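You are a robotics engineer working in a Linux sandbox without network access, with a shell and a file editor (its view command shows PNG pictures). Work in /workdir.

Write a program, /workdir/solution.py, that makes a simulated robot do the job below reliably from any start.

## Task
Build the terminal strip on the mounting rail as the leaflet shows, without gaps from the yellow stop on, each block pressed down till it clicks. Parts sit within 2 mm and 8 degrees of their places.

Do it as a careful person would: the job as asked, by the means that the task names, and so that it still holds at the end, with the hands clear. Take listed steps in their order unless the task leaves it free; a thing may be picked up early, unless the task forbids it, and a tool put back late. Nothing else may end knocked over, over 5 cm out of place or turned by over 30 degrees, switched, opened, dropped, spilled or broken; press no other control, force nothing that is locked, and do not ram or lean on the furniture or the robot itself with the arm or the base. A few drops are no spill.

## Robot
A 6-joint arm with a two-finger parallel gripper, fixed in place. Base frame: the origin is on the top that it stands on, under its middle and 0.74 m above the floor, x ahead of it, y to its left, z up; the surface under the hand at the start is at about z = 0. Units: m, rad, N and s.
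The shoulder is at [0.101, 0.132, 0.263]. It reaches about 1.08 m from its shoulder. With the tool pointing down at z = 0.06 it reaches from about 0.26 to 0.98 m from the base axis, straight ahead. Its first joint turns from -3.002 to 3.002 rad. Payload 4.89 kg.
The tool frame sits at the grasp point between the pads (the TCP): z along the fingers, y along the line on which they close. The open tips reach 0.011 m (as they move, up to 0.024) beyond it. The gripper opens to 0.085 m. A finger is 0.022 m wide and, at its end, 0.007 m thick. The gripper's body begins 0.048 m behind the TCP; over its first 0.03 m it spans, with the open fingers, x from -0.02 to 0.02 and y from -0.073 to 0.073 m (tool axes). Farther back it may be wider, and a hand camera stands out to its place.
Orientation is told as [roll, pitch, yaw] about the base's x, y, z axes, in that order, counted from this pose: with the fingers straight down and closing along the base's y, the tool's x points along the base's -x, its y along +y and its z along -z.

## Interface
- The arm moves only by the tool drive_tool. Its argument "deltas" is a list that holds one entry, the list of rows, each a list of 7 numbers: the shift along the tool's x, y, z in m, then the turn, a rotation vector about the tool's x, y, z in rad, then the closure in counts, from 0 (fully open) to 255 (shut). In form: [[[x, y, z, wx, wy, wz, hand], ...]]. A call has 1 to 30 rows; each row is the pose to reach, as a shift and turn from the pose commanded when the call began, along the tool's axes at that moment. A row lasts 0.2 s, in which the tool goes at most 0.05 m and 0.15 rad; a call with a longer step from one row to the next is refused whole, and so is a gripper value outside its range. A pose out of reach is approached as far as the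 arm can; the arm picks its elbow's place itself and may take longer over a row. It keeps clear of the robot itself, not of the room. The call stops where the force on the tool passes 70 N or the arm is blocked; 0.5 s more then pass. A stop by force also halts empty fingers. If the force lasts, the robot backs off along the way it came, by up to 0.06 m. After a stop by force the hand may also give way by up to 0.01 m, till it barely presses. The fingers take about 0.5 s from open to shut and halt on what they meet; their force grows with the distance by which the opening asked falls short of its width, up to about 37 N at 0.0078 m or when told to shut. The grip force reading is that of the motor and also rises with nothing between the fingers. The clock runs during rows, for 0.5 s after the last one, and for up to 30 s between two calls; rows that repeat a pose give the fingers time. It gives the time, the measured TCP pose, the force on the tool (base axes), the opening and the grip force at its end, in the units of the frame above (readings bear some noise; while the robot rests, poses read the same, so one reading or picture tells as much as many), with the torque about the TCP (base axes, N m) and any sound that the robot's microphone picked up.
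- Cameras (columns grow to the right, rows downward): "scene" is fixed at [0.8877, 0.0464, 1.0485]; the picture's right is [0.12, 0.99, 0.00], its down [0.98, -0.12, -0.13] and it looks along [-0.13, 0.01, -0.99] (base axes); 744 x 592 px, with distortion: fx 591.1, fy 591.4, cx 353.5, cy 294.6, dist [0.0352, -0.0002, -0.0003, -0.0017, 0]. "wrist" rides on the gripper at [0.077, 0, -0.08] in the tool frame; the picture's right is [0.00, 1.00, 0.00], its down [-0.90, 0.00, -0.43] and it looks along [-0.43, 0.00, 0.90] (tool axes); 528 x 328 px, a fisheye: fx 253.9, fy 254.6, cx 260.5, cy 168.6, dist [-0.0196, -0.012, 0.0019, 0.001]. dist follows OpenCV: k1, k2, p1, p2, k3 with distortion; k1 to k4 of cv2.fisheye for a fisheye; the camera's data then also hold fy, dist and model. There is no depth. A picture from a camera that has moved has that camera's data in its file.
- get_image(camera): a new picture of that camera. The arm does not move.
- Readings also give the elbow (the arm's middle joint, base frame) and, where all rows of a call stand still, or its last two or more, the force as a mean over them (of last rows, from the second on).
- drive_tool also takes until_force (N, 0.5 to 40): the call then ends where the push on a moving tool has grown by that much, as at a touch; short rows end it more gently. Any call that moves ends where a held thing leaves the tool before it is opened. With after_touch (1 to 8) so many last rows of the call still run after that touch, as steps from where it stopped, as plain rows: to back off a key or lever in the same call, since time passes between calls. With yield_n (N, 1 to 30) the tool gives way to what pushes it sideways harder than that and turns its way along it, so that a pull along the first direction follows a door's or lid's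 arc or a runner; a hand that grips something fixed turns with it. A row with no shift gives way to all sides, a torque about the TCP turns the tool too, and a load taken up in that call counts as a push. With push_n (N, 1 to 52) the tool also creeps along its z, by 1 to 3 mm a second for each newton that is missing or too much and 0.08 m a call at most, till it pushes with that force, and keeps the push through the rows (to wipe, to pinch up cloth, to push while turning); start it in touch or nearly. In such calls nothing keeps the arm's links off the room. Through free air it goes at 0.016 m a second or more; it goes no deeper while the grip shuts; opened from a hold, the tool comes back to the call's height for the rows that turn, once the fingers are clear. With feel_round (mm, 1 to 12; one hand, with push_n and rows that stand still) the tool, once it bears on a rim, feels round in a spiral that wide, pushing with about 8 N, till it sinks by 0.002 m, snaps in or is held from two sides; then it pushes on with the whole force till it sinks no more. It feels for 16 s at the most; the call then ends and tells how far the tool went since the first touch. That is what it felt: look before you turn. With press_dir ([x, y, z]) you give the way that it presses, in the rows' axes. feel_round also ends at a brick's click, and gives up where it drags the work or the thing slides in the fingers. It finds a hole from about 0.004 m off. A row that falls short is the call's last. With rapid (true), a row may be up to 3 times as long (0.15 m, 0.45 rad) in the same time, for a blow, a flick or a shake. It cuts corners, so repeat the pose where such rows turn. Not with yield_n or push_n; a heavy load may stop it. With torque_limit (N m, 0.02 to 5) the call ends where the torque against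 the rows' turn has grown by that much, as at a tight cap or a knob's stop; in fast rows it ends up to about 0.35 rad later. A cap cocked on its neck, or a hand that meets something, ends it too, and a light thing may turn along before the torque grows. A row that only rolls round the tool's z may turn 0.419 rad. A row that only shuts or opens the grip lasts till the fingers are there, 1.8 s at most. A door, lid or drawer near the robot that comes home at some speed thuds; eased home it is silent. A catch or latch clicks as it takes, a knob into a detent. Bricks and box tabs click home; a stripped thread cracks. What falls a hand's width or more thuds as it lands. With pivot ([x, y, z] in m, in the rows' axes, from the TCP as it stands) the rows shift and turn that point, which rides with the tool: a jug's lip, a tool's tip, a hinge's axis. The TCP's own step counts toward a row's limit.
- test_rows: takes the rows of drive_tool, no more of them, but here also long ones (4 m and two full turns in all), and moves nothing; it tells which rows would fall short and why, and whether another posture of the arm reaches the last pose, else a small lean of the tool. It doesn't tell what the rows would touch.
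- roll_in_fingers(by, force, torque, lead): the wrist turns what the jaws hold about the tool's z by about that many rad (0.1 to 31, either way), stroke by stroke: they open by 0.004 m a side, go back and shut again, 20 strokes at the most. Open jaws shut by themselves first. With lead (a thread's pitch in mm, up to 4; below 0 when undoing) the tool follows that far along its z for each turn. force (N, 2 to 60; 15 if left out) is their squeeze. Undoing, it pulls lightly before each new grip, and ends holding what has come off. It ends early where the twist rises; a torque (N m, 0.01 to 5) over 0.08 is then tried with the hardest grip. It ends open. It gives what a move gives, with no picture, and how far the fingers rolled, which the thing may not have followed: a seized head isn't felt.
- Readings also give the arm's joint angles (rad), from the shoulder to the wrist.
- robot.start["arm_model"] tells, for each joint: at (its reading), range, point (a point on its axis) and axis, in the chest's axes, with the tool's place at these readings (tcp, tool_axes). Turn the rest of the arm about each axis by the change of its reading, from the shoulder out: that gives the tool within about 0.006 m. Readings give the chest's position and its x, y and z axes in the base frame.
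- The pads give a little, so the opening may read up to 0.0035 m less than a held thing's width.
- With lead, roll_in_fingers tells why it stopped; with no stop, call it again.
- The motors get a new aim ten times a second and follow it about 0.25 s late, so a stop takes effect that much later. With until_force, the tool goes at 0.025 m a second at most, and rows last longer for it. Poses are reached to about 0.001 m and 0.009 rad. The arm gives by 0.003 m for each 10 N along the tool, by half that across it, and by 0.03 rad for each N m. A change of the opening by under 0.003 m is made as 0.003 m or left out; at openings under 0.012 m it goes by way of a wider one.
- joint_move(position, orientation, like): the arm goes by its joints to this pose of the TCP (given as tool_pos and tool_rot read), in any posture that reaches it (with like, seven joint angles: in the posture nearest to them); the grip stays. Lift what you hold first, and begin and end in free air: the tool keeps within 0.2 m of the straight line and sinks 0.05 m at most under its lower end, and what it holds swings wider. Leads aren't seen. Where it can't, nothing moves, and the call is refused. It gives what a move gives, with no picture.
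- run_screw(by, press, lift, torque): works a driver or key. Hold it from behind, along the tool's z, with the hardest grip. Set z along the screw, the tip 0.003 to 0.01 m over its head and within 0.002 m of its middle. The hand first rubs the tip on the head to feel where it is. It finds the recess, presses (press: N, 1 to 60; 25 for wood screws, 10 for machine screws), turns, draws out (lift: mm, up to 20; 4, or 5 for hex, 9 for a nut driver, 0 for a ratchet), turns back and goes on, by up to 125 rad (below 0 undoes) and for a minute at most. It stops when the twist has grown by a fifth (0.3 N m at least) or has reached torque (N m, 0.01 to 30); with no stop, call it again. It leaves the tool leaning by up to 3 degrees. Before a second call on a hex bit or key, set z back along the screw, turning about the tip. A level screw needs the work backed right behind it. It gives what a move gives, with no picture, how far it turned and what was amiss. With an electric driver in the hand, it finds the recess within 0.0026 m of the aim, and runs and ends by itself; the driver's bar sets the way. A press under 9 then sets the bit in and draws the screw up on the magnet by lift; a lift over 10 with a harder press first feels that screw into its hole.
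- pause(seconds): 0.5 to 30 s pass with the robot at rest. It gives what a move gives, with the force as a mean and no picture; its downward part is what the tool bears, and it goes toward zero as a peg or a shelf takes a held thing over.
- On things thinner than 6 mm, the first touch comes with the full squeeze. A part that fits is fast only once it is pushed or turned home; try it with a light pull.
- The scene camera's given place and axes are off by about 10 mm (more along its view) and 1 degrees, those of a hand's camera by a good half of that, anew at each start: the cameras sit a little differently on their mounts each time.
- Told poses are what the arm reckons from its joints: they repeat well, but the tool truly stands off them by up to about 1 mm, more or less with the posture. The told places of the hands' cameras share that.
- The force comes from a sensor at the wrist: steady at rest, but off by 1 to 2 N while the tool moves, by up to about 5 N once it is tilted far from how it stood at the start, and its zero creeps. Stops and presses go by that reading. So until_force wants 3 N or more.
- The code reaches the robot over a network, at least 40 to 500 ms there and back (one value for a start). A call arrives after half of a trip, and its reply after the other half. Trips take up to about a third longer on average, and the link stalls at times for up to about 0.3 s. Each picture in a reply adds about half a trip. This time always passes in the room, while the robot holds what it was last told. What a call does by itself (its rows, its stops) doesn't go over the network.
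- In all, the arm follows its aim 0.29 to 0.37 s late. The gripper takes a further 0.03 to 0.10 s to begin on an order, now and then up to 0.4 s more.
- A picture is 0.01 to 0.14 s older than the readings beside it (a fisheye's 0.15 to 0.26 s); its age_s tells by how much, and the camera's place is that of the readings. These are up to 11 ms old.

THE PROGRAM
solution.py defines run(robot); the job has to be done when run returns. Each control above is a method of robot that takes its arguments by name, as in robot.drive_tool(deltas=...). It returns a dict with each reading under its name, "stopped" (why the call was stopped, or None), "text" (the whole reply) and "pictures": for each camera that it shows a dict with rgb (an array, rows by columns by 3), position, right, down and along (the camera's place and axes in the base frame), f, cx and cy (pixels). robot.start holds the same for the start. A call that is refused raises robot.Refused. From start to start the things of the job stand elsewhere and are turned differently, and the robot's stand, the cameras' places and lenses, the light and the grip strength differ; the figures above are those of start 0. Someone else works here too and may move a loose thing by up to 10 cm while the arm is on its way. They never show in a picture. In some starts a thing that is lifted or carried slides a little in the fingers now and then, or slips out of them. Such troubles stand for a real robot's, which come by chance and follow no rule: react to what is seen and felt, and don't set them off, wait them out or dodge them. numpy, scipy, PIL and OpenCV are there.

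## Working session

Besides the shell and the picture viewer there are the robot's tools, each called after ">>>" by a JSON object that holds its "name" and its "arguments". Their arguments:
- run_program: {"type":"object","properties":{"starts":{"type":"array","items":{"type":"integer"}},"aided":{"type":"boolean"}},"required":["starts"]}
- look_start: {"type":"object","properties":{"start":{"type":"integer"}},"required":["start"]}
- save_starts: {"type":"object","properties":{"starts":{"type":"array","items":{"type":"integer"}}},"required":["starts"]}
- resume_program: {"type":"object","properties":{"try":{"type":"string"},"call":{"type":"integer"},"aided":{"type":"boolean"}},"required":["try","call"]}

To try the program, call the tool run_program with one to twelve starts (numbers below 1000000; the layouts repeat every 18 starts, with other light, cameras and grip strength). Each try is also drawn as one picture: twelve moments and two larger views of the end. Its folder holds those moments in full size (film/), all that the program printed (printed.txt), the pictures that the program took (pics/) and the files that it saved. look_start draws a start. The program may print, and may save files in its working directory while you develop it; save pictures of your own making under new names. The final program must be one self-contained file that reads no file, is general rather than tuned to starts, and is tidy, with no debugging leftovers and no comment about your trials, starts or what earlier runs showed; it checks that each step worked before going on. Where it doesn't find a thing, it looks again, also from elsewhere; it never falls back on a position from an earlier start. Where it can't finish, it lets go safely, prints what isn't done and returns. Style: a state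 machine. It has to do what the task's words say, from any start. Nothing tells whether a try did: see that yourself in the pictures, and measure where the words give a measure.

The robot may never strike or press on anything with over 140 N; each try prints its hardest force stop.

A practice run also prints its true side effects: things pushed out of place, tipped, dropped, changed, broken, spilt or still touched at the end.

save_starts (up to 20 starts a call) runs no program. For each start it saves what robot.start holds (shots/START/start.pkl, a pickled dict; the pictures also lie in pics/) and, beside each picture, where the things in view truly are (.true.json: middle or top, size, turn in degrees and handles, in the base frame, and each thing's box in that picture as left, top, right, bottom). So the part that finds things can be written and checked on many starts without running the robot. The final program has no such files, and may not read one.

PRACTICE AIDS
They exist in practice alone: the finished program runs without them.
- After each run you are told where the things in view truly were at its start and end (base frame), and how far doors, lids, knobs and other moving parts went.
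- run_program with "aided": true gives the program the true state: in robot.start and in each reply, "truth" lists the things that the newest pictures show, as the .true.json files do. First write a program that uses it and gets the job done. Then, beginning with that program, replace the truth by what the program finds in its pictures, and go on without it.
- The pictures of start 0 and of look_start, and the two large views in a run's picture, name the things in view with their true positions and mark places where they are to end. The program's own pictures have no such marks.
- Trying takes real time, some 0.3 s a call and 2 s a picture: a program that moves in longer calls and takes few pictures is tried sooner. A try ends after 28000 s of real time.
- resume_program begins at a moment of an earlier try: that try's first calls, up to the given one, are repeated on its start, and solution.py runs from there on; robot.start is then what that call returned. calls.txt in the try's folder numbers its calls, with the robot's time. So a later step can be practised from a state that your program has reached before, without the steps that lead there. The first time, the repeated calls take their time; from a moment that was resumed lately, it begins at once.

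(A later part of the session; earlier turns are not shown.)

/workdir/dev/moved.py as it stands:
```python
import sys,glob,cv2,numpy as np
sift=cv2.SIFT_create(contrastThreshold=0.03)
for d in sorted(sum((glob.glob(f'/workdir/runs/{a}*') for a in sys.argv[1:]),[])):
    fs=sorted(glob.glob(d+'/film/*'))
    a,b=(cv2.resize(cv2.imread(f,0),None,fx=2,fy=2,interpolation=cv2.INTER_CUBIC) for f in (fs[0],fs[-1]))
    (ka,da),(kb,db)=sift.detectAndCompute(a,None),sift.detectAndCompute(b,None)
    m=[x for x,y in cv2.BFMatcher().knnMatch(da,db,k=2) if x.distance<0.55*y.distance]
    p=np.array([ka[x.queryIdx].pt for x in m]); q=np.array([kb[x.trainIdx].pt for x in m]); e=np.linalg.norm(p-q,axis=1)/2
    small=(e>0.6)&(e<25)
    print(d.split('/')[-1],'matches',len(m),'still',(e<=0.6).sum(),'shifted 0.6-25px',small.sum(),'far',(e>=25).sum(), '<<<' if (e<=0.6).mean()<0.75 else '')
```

>>> {"name": "run_program", "arguments": {"starts": [500,501,502,503,504,505,506,507,508]}}

```text
start 500: the program ran to its end; ended at 682 s after 369 calls; force stops 0; side effects: none; picture: runs/045_start500/film.png
truly, at the start (base frame, m): jumper bridge middle [0.634, 0.38, 0.022], turned 12.0 degrees; white group marker middle [0.428, 0.381, 0.015], turned -29.0 degrees; jumper bridge middle [0.448, 0.342, 0.014], turned -25.0 degrees; yellow group marker middle [0.452, 0.288, 0.015], turned 105.0 degrees; end stop middle [0.91, 0.481, 0.03], turned -140.0 degrees; grey terminal middle [0.842, 0.424, 0.033], turned -140.0 degrees; grey terminal middle [0.814, 0.526, 0.033], turned -140.0 degrees; grey terminal middle [0.419, 0.171, 0.033], turned -123.0 degrees; earth terminal middle [0.876, 0.452, 0.033], turned -140.0 degrees; partition plate middle [0.338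, 0.222, 0.037], turned -123.0 degrees; red terminal middle [0.78, 0.497, 0.033], turned -140.0 degrees; red terminal middle [0.443, 0.208, 0.033], turned -123.0 degrees; blue terminal middle [0.809, 0.396, 0.033], turned -140.0 degrees; blue terminal middle [0.396, 0.134, 0.033], turned -123.0 degrees; earth terminal middle [0.372, 0.096, 0.033], turned -123.0 degrees; end stop middle [0.315, 0.185, 0.03], turned -123.0 degrees
truly, at the end (base frame, m): jumper bridge middle [0.551, 0.352, 0.072], turned 45.0 degrees; white group marker middle [0.599, 0.402, 0.067], turned 46.0 degrees; jumper bridge middle [0.533, 0.335, 0.072], turned 45.0 degrees; yellow group marker middle [0.512, 0.314, 0.067], turned 45.0 degrees; end stop middle [0.512, 0.314, 0.044], turned -135.0 degrees; grey terminal middle [0.592, 0.394, 0.046], turned -135.0 degrees; grey terminal middle [0.574, 0.377, 0.046], turned -135.0 degrees; grey terminal middle [0.583, 0.385, 0.046], turned -135.0 degrees; earth terminal middle [0.52, 0.322, 0.046], turned -135.0 degrees; partition plate middle [0.56, 0.362, 0.051], turned -135.0 degrees; red terminal middle [0.554, 0.356, 0.046], turned -135.0 degrees; red terminal middle [0.546, 0.348, 0.046], turned -135.0 degrees; blue terminal middle [0.537, 0.339, 0.046], turned -135.0 degrees; blue terminal middle [0.528, 0.331, 0.046], turned -135.0 degrees; earth terminal middle [0.566, 0.368, 0.046], turned 45.0 degrees; end stop middle [0.6, 0.402, 0.044], turned -135.0 degrees
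The terminal strip is built.

start 501: the program ran to its end; ended at 703 s after 375 calls; force stops 0; side effects: none; picture: runs/045_start501/film.png
truly, at the start (base frame, m): jumper bridge middle [0.468, 0.484, 0.014], turned -35.0 degrees; white group marker middle [0.766, 0.721, 0.015], turned 112.0 degrees; jumper bridge middle [0.47, 0.378, 0.022], turned 42.0 degrees; yellow group marker middle [0.383, 0.459, 0.015], turned -72.0 degrees; end stop middle [0.658, 0.632, 0.03], turned -148.0 degrees; grey terminal middle [0.583, 0.585, 0.033], turned -148.0 degrees; grey terminal middle [0.569, 0.69, 0.033], turned -148.0 degrees; grey terminal middle [0.443, 0.169, 0.033], turned -129.0 degrees; earth terminal middle [0.621, 0.609, 0.033], turned -148.0 degrees; partition plate middle [0.369, 0.229, 0.037], turned -129.0 degrees; red terminal middle [0.532, 0.667, 0.033], turned -148.0 degrees; red terminal middle [0.471, 0.203, 0.033], turned -129.0 degrees; blue terminal middle [0.546, 0.562, 0.033], turned -148.0 degrees; blue terminal middle [0.416, 0.134, 0.033], turned -129.0 degrees; earth terminal middle [0.388, 0.1, 0.033], turned -129.0 degrees; end stop middle [0.341, 0.195, 0.03], turned -129.0 degrees
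truly, at the end (base frame, m): jumper bridge middle [0.498, 0.37, 0.072], turned -135.0 degrees; white group marker middle [0.564, 0.438, 0.067], turned 45.0 degrees; jumper bridge middle [0.515, 0.388, 0.072], turned 45.0 degrees; yellow group marker middle [0.476, 0.35, 0.067], turned -135.0 degrees; end stop middle [0.564, 0.437, 0.044], turned -135.0 degrees; grey terminal middle [0.556, 0.429, 0.046], turned -135.0 degrees; grey terminal middle [0.548, 0.421, 0.046], turned -135.0 degrees; grey terminal middle [0.539, 0.412, 0.046], turned -135.0 degrees; earth terminal middle [0.531, 0.404, 0.047], turned -135.0 degrees; partition plate middle [0.525, 0.397, 0.051], turned -135.0 degrees; red terminal middle [0.51, 0.383, 0.046], turned -135.0 degrees; red terminal middle [0.519, 0.392, 0.046], turned -135.0 degrees; blue terminal middle [0.502, 0.374, 0.046], turned -135.0 degrees; blue terminal middle [0.493, 0.366, 0.046], turned -135.0 degrees; earth terminal middle [0.484, 0.357, 0.046], turned -135.0 degrees; end stop middle [0.477, 0.349, 0.044], turned -135.0 degrees
The terminal strip is built.

start 502: the program ran to its end; ended at 700 s after 377 calls; force stops 0; side effects: none; picture: runs/045_start502/film.png
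truly, at the start (base frame, m): jumper bridge middle [0.713, 0.687, 0.014], turned 1.0 degrees; white group marker middle [0.644, 0.322, 0.005], turned 133.0 degrees; jumper bridge middle [0.593, 0.133, 0.014], turned 170.0 degrees; yellow group marker middle [0.266, 0.283, 0.015], turned 64.0 degrees; end stop middle [0.834, 0.505, 0.03], turned -151.0 degrees; grey terminal middle [0.757, 0.462, 0.033], turned -151.0 degrees; grey terminal middle [0.748, 0.567, 0.033], turned -151.0 degrees; grey terminal middle [0.527, 0.125, 0.033], turned -120.0 degrees; earth terminal middle [0.795, 0.483, 0.033], turned -151.0 degrees; partition plate middle [0.444, 0.174, 0.037], turned -120.0 degrees; red terminal middle [0.71, 0.546, 0.033], turned -151.0 degrees; red terminal middle [0.549, 0.163, 0.033], turned -120.0 degrees; blue terminal middle [0.719, 0.44, 0.033], turned -151.0 degrees; blue terminal middle [0.504, 0.088, 0.033], turned -120.0 degrees; earth terminal middle [0.482, 0.05, 0.033], turned -120.0 degrees; end stop middle [0.422, 0.136, 0.03], turned -120.0 degrees
truly, at the end (base frame, m): jumper bridge middle [0.533, 0.335, 0.072], turned 45.0 degrees; white group marker middle [0.6, 0.402, 0.067], turned -135.0 degrees; jumper bridge middle [0.551, 0.352, 0.072], turned -135.0 degrees; yellow group marker middle [0.512, 0.314, 0.067], turned 45.0 degrees; end stop middle [0.512, 0.314, 0.044], turned -135.0 degrees; grey terminal middle [0.592, 0.394, 0.046], turned -135.0 degrees; grey terminal middle [0.583, 0.385, 0.046], turned -135.0 degrees; grey terminal middle [0.575, 0.377, 0.046], turned -135.0 degrees; earth terminal middle [0.566, 0.368, 0.046], turned -135.0 degrees; partition plate middle [0.56, 0.362, 0.051], turned -135.0 degrees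; red terminal middle [0.554, 0.356, 0.046], turned -135.0 degrees; red terminal middle [0.546, 0.348, 0.046], turned -135.0 degrees; blue terminal middle [0.537, 0.339, 0.046], turned -135.0 degrees; blue terminal middle [0.528, 0.33, 0.046], turned -136.0 degrees; earth terminal middle [0.52, 0.322, 0.046], turned -136.0 degrees; end stop middle [0.6, 0.402, 0.044], turned -135.0 degrees
The terminal strip is built.

start 503: the program ran to its end; ended at 755 s after 370 calls; force stops 0; side effects: none; picture: runs/045_start503/film.png
truly, at the start (base frame, m): jumper bridge middle [0.472, 0.129, 0.011], turned -15.0 degrees; white group marker middle [0.675, 0.027, 0.015], turned -9.0 degrees; jumper bridge middle [0.601, -0.247, 0.014], turned 91.0 degrees; yellow group marker middle [0.546, -0.22, 0.015], turned -11.0 degrees; end stop middle [0.513, 0.09, 0.03], turned -39.0 degrees; grey terminal middle [0.581, 0.034, 0.033], turned -39.0 degrees; grey terminal middle [0.487, -0.012, 0.033], turned -39.0 degrees; grey terminal middle [0.927, -0.253, 0.033], turned -33.0 degrees; earth terminal middle [0.547, 0.062, 0.033], turned -39.0 degrees; partition plate middle [0.874, -0.333, 0.037], turned -33.0 degrees; red terminal middle [0.521, -0.04, 0.033], turned -39.0 degrees; red terminal middle [0.89, -0.229, 0.033], turned -33.0 degrees; blue terminal middle [0.615, 0.006, 0.033], turned -39.0 degrees; blue terminal middle [0.964, -0.276, 0.033], turned -33.0 degrees; earth terminal middle [1.0, -0.3, 0.033], turned -33.0 degrees; end stop middle [0.911, -0.357, 0.03], turned -33.0 degrees
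truly, at the end (base frame, m): jumper bridge middle [0.69, -0.209, 0.072], turned -45.0 degrees; white group marker middle [0.624, -0.142, 0.067], turned -45.0 degrees; jumper bridge middle [0.673, -0.192, 0.072], turned 135.0 degrees; yellow group marker middle [0.711, -0.231, 0.067], turned -46.0 degrees; end stop middle [0.624, -0.143, 0.044], turned -45.0 degrees; grey terminal middle [0.64, -0.159, 0.046], turned -45.0 degrees; grey terminal middle [0.632, -0.15, 0.046], turned -45.0 degrees; grey terminal middle [0.649, -0.168, 0.046], turned 136.0 degrees; earth terminal middle [0.657, -0.176, 0.046], turned -45.0 degrees; partition plate middle [0.663, -0.182, 0.051], turned -45.0 degrees; red terminal middle [0.669, -0.188, 0.046], turned -45.0 degrees; red terminal middle [0.678, -0.197, 0.046], turned -45.0 degrees; blue terminal middle [0.686, -0.205, 0.046], turned -45.0 degrees; blue terminal middle [0.695, -0.214, 0.046], turned -45.0 degrees; earth terminal middle [0.704, -0.222, 0.046], turned 136.0 degrees; end stop middle [0.712, -0.23, 0.044], turned 135.0 degrees
The terminal strip is built.

start 504: the program ran to its end; ended at 717 s after 374 calls; force stops 0; side effects: none; picture: runs/045_start504/film.png
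truly, at the start (base frame, m): jumper bridge middle [0.441, -0.195, 0.014], turned 70.0 degrees; white group marker middle [0.646, -0.019, 0.009], turned 57.0 degrees; jumper bridge middle [0.767, 0.192, 0.014], turned -69.0 degrees; yellow group marker middle [0.885, 0.421, 0.015], turned -147.0 degrees; end stop middle [0.482, -0.122, 0.03], turned 57.0 degrees; grey terminal middle [0.531, -0.049, 0.033], turned 57.0 degrees; grey terminal middle [0.587, -0.138, 0.033], turned 57.0 degrees; grey terminal middle [0.796, 0.316, 0.033], turned 45.0 degrees; earth terminal middle [0.507, -0.086, 0.033], turned 57.0 degrees; partition plate middle [0.863, 0.247, 0.037], turned 45.0 degrees; red terminal middle [0.611, -0.102, 0.033], turned 57.0 degrees; red terminal middle [0.765, 0.285, 0.033], turned 45.0 degrees; blue terminal middle [0.555, -0.012, 0.033], turned 57.0 degrees; blue terminal middle [0.827, 0.346, 0.033], turned 45.0 degrees; earth terminal middle [0.859, 0.377, 0.033], turned 45.0 degrees; end stop middle [0.895, 0.278, 0.03], turned 45.0 degrees
truly, at the end (base frame, m): jumper bridge middle [0.705, 0.125, 0.072], turned 45.0 degrees; white group marker middle [0.637, 0.058, 0.067], turned 44.0 degrees; jumper bridge middle [0.688, 0.108, 0.072], turned -135.0 degrees; yellow group marker middle [0.726, 0.145, 0.067], turned -135.0 degrees; end stop middle [0.726, 0.146, 0.044], turned 45.0 degrees; grey terminal middle [0.646, 0.066, 0.046], turned 45.0 degrees; grey terminal middle [0.663, 0.083, 0.046], turned 45.0 degrees; grey terminal middle [0.654, 0.074, 0.046], turned 45.0 degrees; earth terminal middle [0.718, 0.138, 0.046], turned 45.0 degrees; partition plate middle [0.677, 0.097, 0.051], turned 45.0 degrees; red terminal middle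 [0.692, 0.112, 0.046], turned 45.0 degrees; red terminal middle [0.683, 0.103, 0.046], turned 45.0 degrees; blue terminal middle [0.709, 0.129, 0.046], turned 45.0 degrees; blue terminal middle [0.7, 0.12, 0.046], turned 45.0 degrees; earth terminal middle [0.672, 0.092, 0.046], turned 45.0 degrees; end stop middle [0.638, 0.058, 0.044], turned 45.0 degrees
Setback: the red terminal is not between the jaws
The terminal strip is built.

start 505: the program ran to its end; ended at 826 s after 389 calls; force stops 0; side effects: none; picture: runs/045_start505/film.png
truly, at the start (base frame, m): jumper bridge middle [0.755, 0.691, 0.011], turned 35.0 degrees; white group marker middle [0.643, 0.452, 0.015], turned -167.0 degrees; jumper bridge middle [0.416, 0.248, 0.014], turned -36.0 degrees; yellow group marker middle [0.482, 0.302, 0.013], turned 135.0 degrees; end stop middle [0.704, 0.662, 0.03], turned -134.0 degrees; grey terminal middle [0.644, 0.598, 0.033], turned -134.0 degrees; grey terminal middle [0.605, 0.696, 0.033], turned -134.0 degrees; grey terminal middle [0.363, 0.161, 0.033], turned -157.0 degrees; earth terminal middle [0.674, 0.63, 0.033], turned -134.0 degrees; partition plate middle [0.326, 0.249, 0.037], turned -157.0 degrees; red terminal middle [0.574, 0.664, 0.033], turned -134.0 degrees; red terminal middle [0.404, 0.178, 0.033], turned -157.0 degrees; blue terminal middle [0.613, 0.566, 0.033], turned -134.0 degrees; blue terminal middle [0.323, 0.144, 0.033], turned -157.0 degrees; earth terminal middle [0.282, 0.127, 0.033], turned -157.0 degrees; end stop middle [0.286, 0.232, 0.03], turned -157.0 degrees
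truly, at the end (base frame, m): jumper bridge middle [0.498, 0.37, 0.072], turned -135.0 degrees; white group marker middle [0.565, 0.437, 0.067], turned -135.0 degrees; jumper bridge middle [0.515, 0.388, 0.072], turned -135.0 degrees; yellow group marker middle [0.477, 0.35, 0.067], turned 45.0 degrees; end stop middle [0.476, 0.349, 0.044], turned -135.0 degrees; grey terminal middle [0.556, 0.429, 0.046], turned -135.0 degrees; grey terminal middle [0.539, 0.412, 0.046], turned -135.0 degrees; grey terminal middle [0.548, 0.421, 0.046], turned -135.0 degrees; earth terminal middle [0.53, 0.403, 0.046], turned -135.0 degrees; partition plate middle [0.525, 0.398, 0.051], turned -135.0 degrees; red terminal middle [0.51, 0.383, 0.046], turned -135.0 degrees; red terminal middle [0.519, 0.392, 0.046], turned -135.0 degrees; blue terminal middle [0.502, 0.375, 0.046], turned -135.0 degrees; blue terminal middle [0.493, 0.366, 0.046], turned -135.0 degrees; earth terminal middle [0.484, 0.357, 0.046], turned 45.0 degrees; end stop middle [0.564, 0.437, 0.044], turned -134.0 degrees
The terminal strip is built.

start 506: the program ran to its end; ended at 639 s after 349 calls; force stops 0; side effects: none; picture: runs/045_start506/film.png
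truly, at the start (base frame, m): jumper bridge middle [0.848, -0.43, 0.014], turned 35.0 degrees; white group marker middle [0.446, -0.436, 0.015], turned 72.0 degrees; jumper bridge middle [0.381, -0.223, 0.014], turned 178.0 degrees; yellow group marker middle [0.573, -0.271, 0.015], turned -137.0 degrees; end stop middle [0.798, -0.488, 0.03], turned 170.0 degrees; grey terminal middle [0.712, -0.473, 0.033], turned 170.0 degrees; grey terminal middle [0.771, -0.386, 0.033], turned 170.0 degrees; grey terminal middle [0.247, -0.512, 0.033], turned 170.0 degrees; earth terminal middle [0.755, -0.48, 0.033], turned 170.0 degrees; partition plate middle [0.263, -0.418, 0.037], turned 170.0 degrees; red terminal middle [0.728, -0.378, 0.033], turned 170.0 degrees; red terminal middle [0.29, -0.52, 0.033], turned 170.0 degrees; blue terminal middle [0.668, -0.465, 0.033], turned 170.0 degrees; blue terminal middle [0.204, -0.505, 0.033], turned 170.0 degrees; earth terminal middle [0.16, -0.497, 0.033], turned 170.0 degrees; end stop middle [0.22, -0.41, 0.03], turned 170.0 degrees
truly, at the end (base frame, m): jumper bridge middle [0.464, -0.34, 0.072], turned 0.0 degrees; white group marker middle [0.558, -0.34, 0.067], turned 0.0 degrees; jumper bridge middle [0.488, -0.34, 0.072], turned 180.0 degrees; yellow group marker middle [0.434, -0.34, 0.067], turned -180.0 degrees; end stop middle [0.558, -0.34, 0.044], turned -180.0 degrees; grey terminal middle [0.547, -0.34, 0.046], turned -180.0 degrees; grey terminal middle [0.535, -0.34, 0.046], turned -180.0 degrees; grey terminal middle [0.523, -0.34, 0.046], turned -179.0 degrees; earth terminal middle [0.51, -0.34, 0.046], turned -180.0 degrees; partition plate middle [0.502, -0.34, 0.051], turned 180.0 degrees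; red terminal middle [0.494, -0.34, 0.046], turned 180.0 degrees; red terminal middle [0.482, -0.34, 0.046], turned 180.0 degrees; blue terminal middle [0.47, -0.34, 0.046], turned 179.0 degrees; blue terminal middle [0.457, -0.34, 0.046], turned -180.0 degrees; earth terminal middle [0.445, -0.34, 0.046], turned -179.0 degrees; end stop middle [0.434, -0.34, 0.044], turned -180.0 degrees
The terminal strip is built.

start 507: the program ran to its end; ended at 678 s after 363 calls; force stops 0; side effects: none; picture: runs/045_start507/film.png
truly, at the start (base frame, m): jumper bridge middle [0.683, 0.667, 0.022], turned 177.0 degrees; white group marker middle [0.657, 0.374, 0.015], turned -10.0 degrees; jumper bridge middle [0.406, 0.356, 0.014], turned 151.0 degrees; yellow group marker middle [0.532, 0.305, 0.015], turned 21.0 degrees; end stop middle [0.739, 0.607, 0.03], turned -120.0 degrees; grey terminal middle [0.695, 0.531, 0.033], turned -120.0 degrees; grey terminal middle [0.633, 0.617, 0.033], turned -120.0 degrees; grey terminal middle [0.389, 0.196, 0.033], turned -136.0 degrees; earth terminal middle [0.717, 0.569, 0.033], turned -120.0 degrees; partition plate middle [0.323, 0.266, 0.037], turned -136.0 degrees; red terminal middle [0.612, 0.578, 0.033], turned -120.0 degrees; red terminal middle [0.421, 0.226, 0.033], turned -136.0 degrees; blue terminal middle [0.674, 0.493, 0.033], turned -120.0 degrees; blue terminal middle [0.357, 0.166, 0.033], turned -136.0 degrees; earth terminal middle [0.325, 0.135, 0.033], turned -136.0 degrees; end stop middle [0.291, 0.235, 0.03], turned -136.0 degrees
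truly, at the end (base frame, m): jumper bridge middle [0.498, 0.37, 0.072], turned 45.0 degrees; white group marker middle [0.564, 0.437, 0.067], turned 45.0 degrees; jumper bridge middle [0.515, 0.388, 0.072], turned -135.0 degrees; yellow group marker middle [0.477, 0.349, 0.067], turned 45.0 degrees; end stop middle [0.477, 0.349, 0.044], turned -135.0 degrees; grey terminal middle [0.548, 0.421, 0.046], turned -135.0 degrees; grey terminal middle [0.556, 0.429, 0.046], turned -135.0 degrees; grey terminal middle [0.539, 0.412, 0.046], turned -134.0 degrees; earth terminal middle [0.531, 0.403, 0.046], turned -135.0 degrees; partition plate middle [0.525, 0.397, 0.051], turned -135.0 degrees; red terminal middle [0.519, 0.392, 0.046], turned -135.0 degrees; red terminal middle [0.51, 0.383, 0.046], turned -135.0 degrees; blue terminal middle [0.502, 0.374, 0.046], turned -135.0 degrees; blue terminal middle [0.493, 0.366, 0.046], turned -134.0 degrees; earth terminal middle [0.484, 0.357, 0.046], turned -135.0 degrees; end stop middle [0.564, 0.437, 0.044], turned -135.0 degrees
The terminal strip is built.

start 508: the program ran to its end; ended at 663 s after 371 calls; force stops 0; side effects: none; picture: runs/045_start508/film.png
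truly, at the start (base frame, m): jumper bridge middle [0.585, 0.487, 0.014], turned 100.0 degrees; white group marker middle [0.445, 0.339, 0.015], turned -102.0 degrees; jumper bridge middle [0.551, 0.216, 0.014], turned -62.0 degrees; yellow group marker middle [0.506, 0.439, 0.015], turned 174.0 degrees; end stop middle [0.798, 0.628, 0.03], turned -119.0 degrees; grey terminal middle [0.755, 0.551, 0.033], turned -119.0 degrees; grey terminal middle [0.693, 0.636, 0.033], turned -119.0 degrees; grey terminal middle [0.411, 0.161, 0.033], turned -142.0 degrees; earth terminal middle [0.777, 0.589, 0.033], turned -119.0 degrees; partition plate middle [0.352, 0.237, 0.037], turned -142.0 degrees; red terminal middle [0.671, 0.597, 0.033], turned -119.0 degrees; red terminal middle [0.446, 0.188, 0.033], turned -142.0 degrees; blue terminal middle [0.734, 0.512, 0.033], turned -119.0 degrees; blue terminal middle [0.376, 0.134, 0.033], turned -142.0 degrees; earth terminal middle [0.341, 0.107, 0.033], turned -142.0 degrees; end stop middle [0.317, 0.21, 0.03], turned -142.0 degrees
truly, at the end (base frame, m): jumper bridge middle [0.55, 0.353, 0.072], turned 45.0 degrees; white group marker middle [0.6, 0.402, 0.067], turned -135.0 degrees; jumper bridge middle [0.533, 0.335, 0.072], turned -135.0 degrees; yellow group marker middle [0.512, 0.314, 0.067], turned -135.0 degrees; end stop middle [0.512, 0.314, 0.044], turned -135.0 degrees; grey terminal middle [0.592, 0.394, 0.046], turned -135.0 degrees; grey terminal middle [0.583, 0.385, 0.046], turned -135.0 degrees; grey terminal middle [0.574, 0.377, 0.046], turned -135.0 degrees; earth terminal middle [0.52, 0.322, 0.046], turned -134.0 degrees; partition plate middle [0.56, 0.362, 0.051], turned -135.0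 degrees; red terminal middle [0.554, 0.356, 0.046], turned -135.0 degrees; red terminal middle [0.546, 0.348, 0.046], turned -135.0 degrees; blue terminal middle [0.537, 0.339, 0.046], turned -135.0 degrees; blue terminal middle [0.528, 0.331, 0.046], turned -135.0 degrees; earth terminal middle [0.566, 0.368, 0.046], turned -135.0 degrees; end stop middle [0.6, 0.402, 0.044], turned -136.0 degrees
Setback: the end stop is not between the jaws
The terminal strip is built.
```

>>> {"name": "run_program", "arguments": {"starts": [509,510,511,512,513,514,515,516,517]}}

```text
start 509: the program ran to its end; ended at 691 s after 368 calls; force stops 0; side effects: none; picture: runs/046_start509/film.png
truly, at the start (base frame, m): jumper bridge middle [0.276, -0.812, 0.014], turned -118.0 degrees; white group marker middle [0.29, -0.574, 0.015], turned -137.0 degrees; jumper bridge middle [0.337, -0.451, 0.014], turned -163.0 degrees; yellow group marker middle [0.422, -0.337, 0.015], turned -55.0 degrees; end stop middle [0.464, -0.868, 0.03], turned 95.0 degrees; grey terminal middle [0.456, -0.78, 0.033], turned 95.0 degrees; grey terminal middle [0.555, -0.816, 0.033], turned 95.0 degrees; grey terminal middle [0.34, -0.306, 0.033], turned 124.0 degrees; earth terminal middle [0.46, -0.824, 0.033], turned 95.0 degrees; partition plate middle [0.419, -0.252, 0.037], turned 124.0 degrees; red terminal middle [0.552, -0.772, 0.033], turned 95.0 degrees; red terminal middle [0.365, -0.342, 0.033], turned 124.0 degrees; blue terminal middle [0.452, -0.737, 0.033], turned 95.0 degrees; blue terminal middle [0.315, -0.27, 0.033], turned 124.0 degrees; earth terminal middle [0.29, -0.234, 0.033], turned 124.0 degrees; end stop middle [0.394, -0.216, 0.03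], turned 124.0 degrees
truly, at the end (base frame, m): jumper bridge middle [0.41, -0.538, 0.072], turned -90.0 degrees; white group marker middle [0.41, -0.608, 0.067], turned -90.0 degrees; jumper bridge middle [0.41, -0.514, 0.072], turned 90.0 degrees; yellow group marker middle [0.41, -0.484, 0.067], turned -90.0 degrees; end stop middle [0.41, -0.484, 0.044], turned 90.0 degrees; grey terminal middle [0.41, -0.597, 0.046], turned 90.0 degrees; grey terminal middle [0.41, -0.572, 0.046], turned 90.0 degrees; grey terminal middle [0.41, -0.585, 0.046], turned 90.0 degrees; earth terminal middle [0.41, -0.495, 0.046], turned 90.0 degrees; partition plate middle [0.41, -0.552, 0.051], turned 90.0 degrees; red terminal middle [0.41, -0.532, 0.046], turned 90.0 degrees; red terminal middle [0.41, -0.544, 0.046], turned 90.0 degrees; blue terminal middle [0.41, -0.519, 0.046], turned 90.0 degrees; blue terminal middle [0.41, -0.507, 0.046], turned 90.0 degrees; earth terminal middle [0.41, -0.56, 0.046], turned -90.0 degrees; end stop middle [0.41, -0.608, 0.044], turned 90.0 degrees
The terminal strip is built.

start 510: the program ran to its end; ended at 744 s after 356 calls; force stops 0; side effects: none; picture: runs/046_start510/film.png
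truly, at the start (base frame, m): jumper bridge middle [0.544, -0.271, 0.014], turned -47.0 degrees; white group marker middle [0.417, -0.107, 0.015], turned 155.0 degrees; jumper bridge middle [0.651, -0.309, 0.014], turned -34.0 degrees; yellow group marker middle [0.78, -0.15, 0.015], turned -60.0 degrees; end stop middle [0.601, 0.114, 0.03], turned -61.0 degrees; grey terminal middle [0.643, 0.037, 0.033], turned -61.0 degrees; grey terminal middle [0.538, 0.029, 0.033], turned -61.0 degrees; grey terminal middle [0.87, -0.289, 0.033], turned -54.0 degrees; earth terminal middle [0.622, 0.075, 0.033], turned -61.0 degrees; partition plate middle [0.793, -0.345, 0.037], turned -54.0 degrees; red terminal middle [0.559, -0.009, 0.033], turned -61.0 degrees; red terminal middle [0.844, -0.253, 0.033], turned -54.0 degrees; blue terminal middle [0.665, -0.002, 0.033], turned -61.0 degrees; blue terminal middle [0.896, -0.324, 0.033], turned -54.0 degrees; earth terminal middle [0.922, -0.36, 0.033], turned -54.0 degrees; end stop middle [0.819, -0.381, 0.03], turned -54.0 degrees
truly, at the end (base frame, m): jumper bridge middle [0.673, -0.192, 0.072], turned -46.0 degrees; white group marker middle [0.624, -0.143, 0.067], turned 135.0 degrees; jumper bridge middle [0.69, -0.209, 0.072], turned -45.0 degrees; yellow group marker middle [0.712, -0.23, 0.067], turned -45.0 degrees; end stop middle [0.712, -0.23, 0.044], turned -45.0 degrees; grey terminal middle [0.649, -0.168, 0.046], turned -45.0 degrees; grey terminal middle [0.64, -0.159, 0.046], turned -45.0 degrees; grey terminal middle [0.632, -0.15, 0.046], turned -44.0 degrees; earth terminal middle [0.657, -0.176, 0.046], turned -45.0 degrees; partition plate middle [0.663, -0.182, 0.051], turned -45.0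 degrees; red terminal middle [0.678, -0.196, 0.046], turned -45.0 degrees; red terminal middle [0.669, -0.188, 0.046], turned -45.0 degrees; blue terminal middle [0.695, -0.214, 0.046], turned -45.0 degrees; blue terminal middle [0.686, -0.205, 0.046], turned -46.0 degrees; earth terminal middle [0.704, -0.222, 0.046], turned -45.0 degrees; end stop middle [0.624, -0.143, 0.044], turned -45.0 degrees
The terminal strip is built.

start 511: the program ran to its end; ended at 674 s after 359 calls; force stops 0; side effects: none; picture: runs/046_start511/film.png
truly, at the start (base frame, m): jumper bridge middle [0.197, -0.419, 0.014], turned 38.0 degrees; white group marker middle [0.62, -0.49, 0.015], turned 80.0 degrees; jumper bridge middle [0.826, -0.556, 0.014], turned 7.0 degrees; yellow group marker middle [0.925, -0.322, 0.015], turned -156.0 degrees; end stop middle [0.252, -0.448, 0.03], turned 8.0 degrees; grey terminal middle [0.339, -0.435, 0.033], turned 8.0 degrees; grey terminal middle [0.309, -0.537, 0.033], turned 8.0 degrees; grey terminal middle [0.777, -0.354, 0.033], turned -8.0 degrees; earth terminal middle [0.295, -0.442, 0.033], turned 8.0 degrees; partition plate middle [0.764, -0.449, 0.037], turned -8.0 degrees; red terminal middle [0.353, -0.53, 0.033], turned 8.0 degrees; red terminal middle [0.734, -0.348, 0.033], turned -8.0 degrees; blue terminal middle [0.382, -0.429, 0.033], turned 8.0 degrees; blue terminal middle [0.821, -0.36, 0.033], turned -8.0 degrees; earth terminal middle [0.865, -0.366, 0.033], turned -8.0 degrees; end stop middle [0.808, -0.455, 0.03], turned -8.0 degrees
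truly, at the end (base frame, m): jumper bridge middle [0.563, -0.41, 0.072], turned 0.0 degrees; white group marker middle [0.492, -0.41, 0.067], turned -1.0 degrees; jumper bridge middle [0.586, -0.41, 0.072], turned 0.0 degrees; yellow group marker middle [0.616, -0.41, 0.067], turned 180.0 degrees; end stop middle [0.616, -0.41, 0.044], turned 0.0 degrees; grey terminal middle [0.503, -0.41, 0.046], turned 0.0 degrees; grey terminal middle [0.528, -0.41, 0.046], turned 0.0 degrees; grey terminal middle [0.515, -0.41, 0.046], turned 1.0 degrees; earth terminal middle [0.605, -0.41, 0.046], turned 0.0 degrees; partition plate middle [0.548, -0.41, 0.051], turned 0.0 degrees; red terminal middle [0.568, -0.41, 0.046], turned 0.0 degrees; red terminal middle [0.556, -0.41, 0.046], turned 0.0 degrees; blue terminal middle [0.593, -0.41, 0.046], turned 0.0 degrees; blue terminal middle [0.581, -0.41, 0.046], turned 0.0 degrees; earth terminal middle [0.54, -0.41, 0.046], turned 0.0 degrees; end stop middle [0.492, -0.41, 0.044], turned 0.0 degrees
The terminal strip is built.

start 512: the program ran to its end; ended at 706 s after 362 calls; force stops 0; side effects: none; picture: runs/046_start512/film.png
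truly, at the start (base frame, m): jumper bridge middle [0.699, 0.386, 0.014], turned -32.0 degrees; white group marker middle [0.555, 0.503, 0.015], turned 44.0 degrees; jumper bridge middle [0.448, 0.346, 0.014], turned 129.0 degrees; yellow group marker middle [0.607, 0.237, 0.015], turned -146.0 degrees; end stop middle [0.727, 0.615, 0.03], turned -142.0 degrees; grey terminal middle [0.658, 0.561, 0.033], turned -142.0 degrees; grey terminal middle [0.633, 0.663, 0.033], turned -142.0 degrees; grey terminal middle [0.439, 0.133, 0.033], turned -154.0 degrees; earth terminal middle [0.692, 0.588, 0.033], turned -142.0 degrees; partition plate middle [0.397, 0.22, 0.037], turned -154.0 degrees; red terminal middle [0.598, 0.636, 0.033], turned -142.0 degrees; red terminal middle [0.478, 0.152, 0.033], turned -154.0 degrees; blue terminal middle [0.623, 0.533, 0.033], turned -142.0 degrees; blue terminal middle [0.399, 0.114, 0.033], turned -154.0 degrees; earth terminal middle [0.359, 0.095, 0.033], turned -154.0 degrees; end stop middle [0.358, 0.201, 0.03], turned -154.0 degrees
truly, at the end (base frame, m): jumper bridge middle [0.551, 0.352, 0.072], turned 45.0 degrees; white group marker middle [0.6, 0.401, 0.067], turned 45.0 degrees; jumper bridge middle [0.533, 0.335, 0.072], turned 45.0 degrees; yellow group marker middle [0.512, 0.314, 0.067], turned -135.0 degrees; end stop middle [0.512, 0.314, 0.044], turned -135.0 degrees; grey terminal middle [0.592, 0.394, 0.046], turned -135.0 degrees; grey terminal middle [0.575, 0.377, 0.046], turned -135.0 degrees; grey terminal middle [0.583, 0.385, 0.046], turned -135.0 degrees; earth terminal middle [0.566, 0.368, 0.046], turned -135.0 degrees; partition plate middle [0.56, 0.362, 0.051], turned -135.0 degrees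; red terminal middle [0.546, 0.348, 0.046], turned -135.0 degrees; red terminal middle [0.554, 0.356, 0.046], turned -135.0 degrees; blue terminal middle [0.537, 0.339, 0.046], turned -135.0 degrees; blue terminal middle [0.528, 0.33, 0.046], turned -135.0 degrees; earth terminal middle [0.52, 0.322, 0.046], turned -135.0 degrees; end stop middle [0.6, 0.402, 0.044], turned -135.0 degrees
The terminal strip is built.

start 513: the program ran to its end; ended at 702 s after 369 calls; force stops 0; side effects: none; picture: runs/046_start513/film.png
truly, at the start (base frame, m): jumper bridge middle [0.668, 0.66, 0.014], turned 79.0 degrees; white group marker middle [0.865, 0.527, 0.015], turned 107.0 degrees; jumper bridge middle [0.518, 0.449, 0.014], turned 32.0 degrees; yellow group marker middle [0.63, 0.371, 0.013], turned 142.0 degrees; end stop middle [0.787, 0.549, 0.03], turned -133.0 degrees; grey terminal middle [0.727, 0.485, 0.033], turned -133.0 degrees; grey terminal middle [0.687, 0.582, 0.033], turned -133.0 degrees; grey terminal middle [0.523, 0.143, 0.033], turned -108.0 degrees; earth terminal middle [0.757, 0.517, 0.033], turned -133.0 degrees; partition plate middle [0.432, 0.172, 0.037], turned -108.0 degrees; red terminal middle [0.657, 0.55, 0.033], turned -133.0 degrees; red terminal middle [0.536, 0.185, 0.033], turned -108.0 degrees; blue terminal middle [0.697, 0.453, 0.033], turned -133.0 degrees; blue terminal middle [0.509, 0.101, 0.033], turned -108.0 degrees; earth terminal middle [0.496, 0.059, 0.033], turned -108.0 degrees; end stop middle [0.418, 0.13, 0.03], turned -108.0 degrees
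truly, at the end (base frame, m): jumper bridge middle [0.55, 0.352, 0.072], turned 45.0 degrees; white group marker middle [0.6, 0.402, 0.067], turned 44.0 degrees; jumper bridge middle [0.533, 0.335, 0.072], turned 45.0 degrees; yellow group marker middle [0.512, 0.314, 0.067], turned -135.0 degrees; end stop middle [0.512, 0.314, 0.044], turned -135.0 degrees; grey terminal middle [0.592, 0.394, 0.046], turned -135.0 degrees; grey terminal middle [0.583, 0.385, 0.046], turned -135.0 degrees; grey terminal middle [0.575, 0.377, 0.046], turned -135.0 degrees; earth terminal middle [0.566, 0.368, 0.046], turned -135.0 degrees; partition plate middle [0.56, 0.362, 0.051], turned -135.0 degrees; red terminal middle [0.554, 0.356, 0.046], turned -135.0 degrees; red terminal middle [0.546, 0.348, 0.046], turned -135.0 degrees; blue terminal middle [0.537, 0.339, 0.046], turned -135.0 degrees; blue terminal middle [0.528, 0.33, 0.046], turned -134.0 degrees; earth terminal middle [0.52, 0.322, 0.046], turned -135.0 degrees; end stop middle [0.6, 0.402, 0.044], turned -135.0 degrees
The terminal strip is built.

start 514: the program ran to its end; ended at 662 s after 373 calls; force stops 0; side effects: none; picture: runs/046_start514/film.png
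truly, at the start (base frame, m): jumper bridge middle [0.18, -0.407, 0.014], turned 57.0 degrees; white group marker middle [0.567, -0.332, 0.015], turned 124.0 degrees; jumper bridge middle [0.653, -0.329, 0.014], turned -61.0 degrees; yellow group marker middle [0.928, -0.307, 0.015], turned -86.0 degrees; end stop middle [0.297, -0.446, 0.03], turned -24.0 degrees; grey terminal middle [0.378, -0.481, 0.033], turned -24.0 degrees; grey terminal middle [0.299, -0.551, 0.033], turned -24.0 degrees; grey terminal middle [0.774, -0.285, 0.033], turned -6.0 degrees; earth terminal middle [0.338, -0.464, 0.033], turned -24.0 degrees; partition plate middle [0.764, -0.381, 0.037], turned -6.0 degrees; red terminal middle [0.34, -0.569, 0.033], turned -24.0 degrees; red terminal middle [0.73, -0.281, 0.033], turned -6.0 degrees; blue terminal middle [0.418, -0.499, 0.033], turned -24.0 degrees; blue terminal middle [0.817, -0.29, 0.033], turned -6.0 degrees; earth terminal middle [0.861, -0.294, 0.033], turned -6.0 degrees; end stop middle [0.807, -0.385, 0.03], turned -6.0 degrees
truly, at the end (base frame, m): jumper bridge middle [0.586, -0.41, 0.073], turned 0.0 degrees; white group marker middle [0.492, -0.41, 0.067], turned -180.0 degrees; jumper bridge middle [0.563, -0.41, 0.072], turned 0.0 degrees; yellow group marker middle [0.616, -0.41, 0.067], turned -180.0 degrees; end stop middle [0.492, -0.41, 0.044], turned 0.0 degrees; grey terminal middle [0.503, -0.41, 0.046], turned 0.0 degrees; grey terminal middle [0.515, -0.41, 0.046], turned 0.0 degrees; grey terminal middle [0.528, -0.41, 0.046], turned 0.0 degrees; earth terminal middle [0.54, -0.41, 0.046], turned 0.0 degrees; partition plate middle [0.548, -0.41, 0.051], turned 0.0 degrees; red terminal middle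 [0.556, -0.41, 0.046], turned 0.0 degrees; red terminal middle [0.568, -0.41, 0.046], turned -1.0 degrees; blue terminal middle [0.581, -0.41, 0.047], turned 0.0 degrees; blue terminal middle [0.593, -0.41, 0.046], turned 0.0 degrees; earth terminal middle [0.605, -0.41, 0.046], turned 0.0 degrees; end stop middle [0.616, -0.41, 0.044], turned 1.0 degrees
The terminal strip is built.

start 515: the program ran to its end; ended at 686 s after 399 calls; force stops 0; side effects: none; picture: runs/046_start515/film.png
truly, at the start (base frame, m): jumper bridge middle [0.484, 0.419, 0.014], turned 50.0 degrees; white group marker middle [0.771, 0.663, 0.015], turned -65.0 degrees; jumper bridge middle [0.256, 0.274, 0.014], turned 22.0 degrees; yellow group marker middle [0.599, 0.275, 0.015], turned 81.0 degrees; end stop middle [0.688, 0.64, 0.03], turned -127.0 degrees; grey terminal middle [0.636, 0.57, 0.033], turned -127.0 degrees; grey terminal middle [0.585, 0.662, 0.033], turned -127.0 degrees; grey terminal middle [0.497, 0.083, 0.033], turned -157.0 degrees; earth terminal middle [0.662, 0.605, 0.033], turned -127.0 degrees; partition plate middle [0.46, 0.171, 0.037], turned -157.0 degrees; red terminal middle [0.559, 0.627, 0.033], turned -127.0 degrees; red terminal middle [0.537, 0.1, 0.033], turned -157.0 degrees; blue terminal middle [0.609, 0.535, 0.033], turned -127.0 degrees; blue terminal middle [0.456, 0.065, 0.033], turned -157.0 degrees; earth terminal middle [0.416, 0.048, 0.033], turned -157.0 degrees; end stop middle [0.419, 0.154, 0.03], turned -157.0 degrees
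truly, at the end (base frame, m): jumper bridge middle [0.551, 0.352, 0.072], turned 45.0 degrees; white group marker middle [0.6, 0.402, 0.067], turned -135.0 degrees; jumper bridge middle [0.533, 0.335, 0.072], turned 45.0 degrees; yellow group marker middle [0.512, 0.314, 0.067], turned 45.0 degrees; end stop middle [0.6, 0.402, 0.044], turned -135.0 degrees; grey terminal middle [0.592, 0.394, 0.046], turned -134.0 degrees; grey terminal middle [0.583, 0.385, 0.046], turned -135.0 degrees; grey terminal middle [0.575, 0.377, 0.046], turned -135.0 degrees; earth terminal middle [0.566, 0.368, 0.046], turned -135.0 degrees; partition plate middle [0.56, 0.362, 0.051], turned -134.0 degrees; red terminal middle [0.554, 0.356, 0.046], turned -134.0 degrees; red terminal middle [0.546, 0.348, 0.046], turned -135.0 degrees; blue terminal middle [0.537, 0.339, 0.046], turned -135.0 degrees; blue terminal middle [0.528, 0.33, 0.046], turned -135.0 degrees; earth terminal middle [0.52, 0.322, 0.046], turned -135.0 degrees; end stop middle [0.512, 0.314, 0.044], turned -135.0 degrees
Setback: the move was stopped: stopped in row 1: the held thing left the tool; the commanded pose is now the measured one
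The terminal strip is built.

start 516: the program ran to its end; ended at 881 s after 462 calls; force stops 0; side effects: none; picture: runs/046_start516/film.png
truly, at the start (base frame, m): jumper bridge middle [0.496, -0.352, 0.004], turned -139.0 degrees; white group marker middle [0.573, -0.458, 0.015], turned -170.0 degrees; jumper bridge middle [1.036, -0.228, 0.014], turned 20.0 degrees; yellow group marker middle [0.541, -0.282, 0.013], turned 26.0 degrees; end stop middle [0.3, -0.284, 0.03], turned -5.0 degrees; grey terminal middle [0.387, -0.291, 0.033], turned -5.0 degrees; grey terminal middle [0.336, -0.383, 0.033], turned -5.0 degrees; grey terminal middle [0.872, -0.172, 0.033], turned 3.0 degrees; earth terminal middle [0.344, -0.288, 0.033], turned -5.0 degrees; partition plate middle [0.877, -0.267, 0.037], turned 3.0 degrees; red terminal middle [0.38, -0.387, 0.033], turned -5.0 degrees; red terminal middle [0.828, -0.174, 0.033], turned 3.0 degrees; blue terminal middle [0.431, -0.295, 0.033], turned -5.0 degrees; blue terminal middle [0.916, -0.169, 0.033], turned 3.0 degrees; earth terminal middle [0.96, -0.167, 0.033], turned 3.0 degrees; end stop middle [0.921, -0.265, 0.03], turned 3.0 degrees
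truly, at the end (base frame, m): jumper bridge middle [0.686, -0.31, 0.072], turned 0.0 degrees; white group marker middle [0.592, -0.31, 0.067], turned -180.0 degrees; jumper bridge middle [0.662, -0.31, 0.072], turned 1.0 degrees; yellow group marker middle [0.716, -0.31, 0.067], turned 0.0 degrees; end stop middle [0.716, -0.31, 0.044], turned 0.0 degrees; grey terminal middle [0.603, -0.31, 0.046], turned -1.0 degrees; grey terminal middle [0.627, -0.31, 0.046], turned 0.0 degrees; grey terminal middle [0.615, -0.31, 0.046], turned 0.0 degrees; earth terminal middle [0.64, -0.31, 0.046], turned 0.0 degrees; partition plate middle [0.648, -0.31, 0.051], turned 0.0 degrees; red terminal middle [0.668, -0.31, 0.046], turned 0.0 degrees; red terminal middle [0.656, -0.31, 0.046], turned -1.0 degrees; blue terminal middle [0.68, -0.31, 0.046], turned 0.0 degrees; blue terminal middle [0.693, -0.31, 0.046], turned -1.0 degrees; earth terminal middle [0.705, -0.31, 0.046], turned 0.0 degrees; end stop middle [0.592, -0.31, 0.044], turned 0.0 degrees
Setback: the yellow marker is not where it was
The terminal strip is built.

start 517: the program ran to its end; ended at 760 s after 369 calls; force stops 0; side effects: none; picture: runs/046_start517/film.png
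truly, at the start (base frame, m): jumper bridge middle [0.881, -0.265, 0.014], turned -52.0 degrees; white group marker middle [0.848, -0.445, 0.013], turned 114.0 degrees; jumper bridge middle [0.499, -0.375, 0.022], turned 113.0 degrees; yellow group marker middle [0.509, -0.427, 0.015], turned 135.0 degrees; end stop middle [0.807, -0.509, 0.03], turned 159.0 degrees; grey terminal middle [0.725, -0.478, 0.033], turned 159.0 degrees; grey terminal middle [0.8, -0.404, 0.033], turned 159.0 degrees; grey terminal middle [0.239, -0.476, 0.033], turned 146.0 degrees; earth terminal middle [0.766, -0.494, 0.033], turned 159.0 degrees; partition plate middle [0.293, -0.397, 0.037], turned 146.0 degrees; red terminal middle [0.759, -0.388, 0.033], turned 159.0 degrees; red terminal middle [0.276, -0.501, 0.033], turned 146.0 degrees; blue terminal middle [0.684, -0.462, 0.033], turned 159.0 degrees; blue terminal middle [0.203, -0.451, 0.033], turned 146.0 degrees; earth terminal middle [0.167, -0.426, 0.033], turned 146.0 degrees; end stop middle [0.257, -0.372, 0.03], turned 146.0 degrees
truly, at the end (base frame, m): jumper bridge middle [0.464, -0.34, 0.072], turned -180.0 degrees; white group marker middle [0.558, -0.34, 0.067], turned 180.0 degrees; jumper bridge middle [0.488, -0.34, 0.072], turned -180.0 degrees; yellow group marker middle [0.434, -0.34, 0.067], turned -180.0 degrees; end stop middle [0.558, -0.34, 0.044], turned 180.0 degrees; grey terminal middle [0.547, -0.34, 0.046], turned -180.0 degrees; grey terminal middle [0.523, -0.34, 0.046], turned -180.0 degrees; grey terminal middle [0.535, -0.34, 0.046], turned -180.0 degrees; earth terminal middle [0.51, -0.34, 0.046], turned -180.0 degrees; partition plate middle [0.502, -0.34, 0.051], turned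 -180.0 degrees; red terminal middle [0.482, -0.34, 0.046], turned -180.0 degrees; red terminal middle [0.494, -0.34, 0.046], turned -180.0 degrees; blue terminal middle [0.457, -0.34, 0.046], turned -180.0 degrees; blue terminal middle [0.469, -0.34, 0.046], turned -179.0 degrees; earth terminal middle [0.445, -0.34, 0.046], turned -180.0 degrees; end stop middle [0.434, -0.34, 0.044], turned -180.0 degrees
The terminal strip is built.
```

```bash
cd /workdir && python dev/moved.py 045; python dev/moved.py 046; cat dev/sheet.py; ls runs/046_start516; ls runs/046_start516/pics | grep png | tr '\n' ' ' | cut -c1-2000; echo; for r in 045_start504 045_start508 046_start515; do echo $r; grep -nE "left the tool|thud|force" runs/$r/calls.txt | grep -vE "until_force" | head -5; done; head -3 runs/046_start516/calls.txt
```

```text
045_start500 matches 1046 still 1043 shifted 0.6-25px 2 far 1 
045_start501 matches 588 still 585 shifted 0.6-25px 1 far 2 
045_start502 matches 856 still 855 shifted 0.6-25px 1 far 0 
045_start503 matches 832 still 824 shifted 0.6-25px 1 far 7 
045_start504 matches 864 still 858 shifted 0.6-25px 5 far 1 
045_start505 matches 658 still 651 shifted 0.6-25px 2 far 5 
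045_start506 matches 856 still 852 shifted 0.6-25px 2 far 2 
045_start507 matches 809 still 806 shifted 0.6-25px 0 far 3 
045_start508 matches 927 still 921 shifted 0.6-25px 3 far 3 
046_start509 matches 839 still 836 shifted 0.6-25px 1 far 2 
046_start510 matches 918 still 911 shifted 0.6-25px 4 far 3 
046_start511 matches 907 still 904 shifted 0.6-25px 2 far 1 
046_start512 matches 931 still 924 shifted 0.6-25px 5 far 2 
046_start513 matches 779 still 773 shifted 0.6-25px 0 far 6 
046_start514 matches 517 still 512 shifted 0.6-25px 4 far 1 
046_start515 matches 757 still 751 shifted 0.6-25px 3 far 3 
046_start516 matches 870 still 864 shifted 0.6-25px 3 far 3 
046_start517 matches 536 still 533 shifted 0.6-25px 3 far 0 
import sys,glob,cv2,numpy as np
run,a,b=sys.argv[1],int(sys.argv[2]),int(sys.argv[3])
calls=[int(l.split()[0]) for l in open(f'runs/{run}/calls.txt') if 'get_image' in l]
pics=sorted(glob.glob(f'runs/{run}/pics/*.png')); pics=pics[len(pics)-len(calls):]
ims=[]
for c,p in zip(calls,pics):
    if a<=c<=b:
        im=cv2.resize(cv2.imread(p),(352,219)); cv2.putText(im,str(c),(5,20),0,0.7,(0,0,255),2); ims.append(im)
ims=ims[:20]
while len(ims)%4: ims.append(np.zeros_like(ims[0]))
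cv2.imwrite(f'v/{run}.png',np.vstack([np.hstack(ims[i:i+4]) for i in range(0,len(ims),4)]))
calls.txt
film
film.png
pics
printed.txt
solution.py
000_scene.png 000_wrist.png 001_scene.png 004_scene.png 007_wrist.png 009_wrist.png 012_wrist.png 014_wrist.png 018_wrist.png 021_wrist.png 023_wrist.png 026_wrist.png 029_wrist.png 032_wrist.png 035_wrist.png 038_wrist.png 040_wrist.png 043_wrist.png 046_wrist.png 049_wrist.png 051_wrist.png 054_wrist.png 056_wrist.png 059_wrist.png 061_wrist.png 063_wrist.png 066_wrist.png 068_scene.png 070_wrist.png 073_wrist.png 075_wrist.png 077_wrist.png 080_wrist.png 082_wrist.png 085_wrist.png 093_wrist.png 108_wrist.png 116_wrist.png 130_wrist.png 138_wrist.png 153_wrist.png 160_wrist.png 175_wrist.png 182_wrist.png 196_wrist.png 204_wrist.png 218_wrist.png 226_wrist.png 240_wrist.png 247_wrist.png 261_wrist.png 269_wrist.png 283_wrist.png 290_wrist.png 304_wrist.png 311_wrist.png 325_wrist.png 332_wrist.png 346_wrist.png 354_wrist.png 364_wrist.png 367_wrist.png 374_wrist.png 382_wrist.png 389_wrist.png 396_wrist.png 404_wrist.png 413_wrist.png 415_scene.png 417_wrist.png 419_wrist.png 427_wrist.png 437_wrist.png 439_wrist.png 446_wrist.png 454_wrist.png 461_wrist.png 469_wrist.png 472_wrist.png 474_wrist.png 476_wrist.png 483_wrist.png 491_wrist.png 498_wrist.png 507_wrist.png 509_wrist.png 

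045_start504
045_start508
046_start515
1 0.1 s get_image
2 8.6 s drive_tool
3 8.7 s get_image
```

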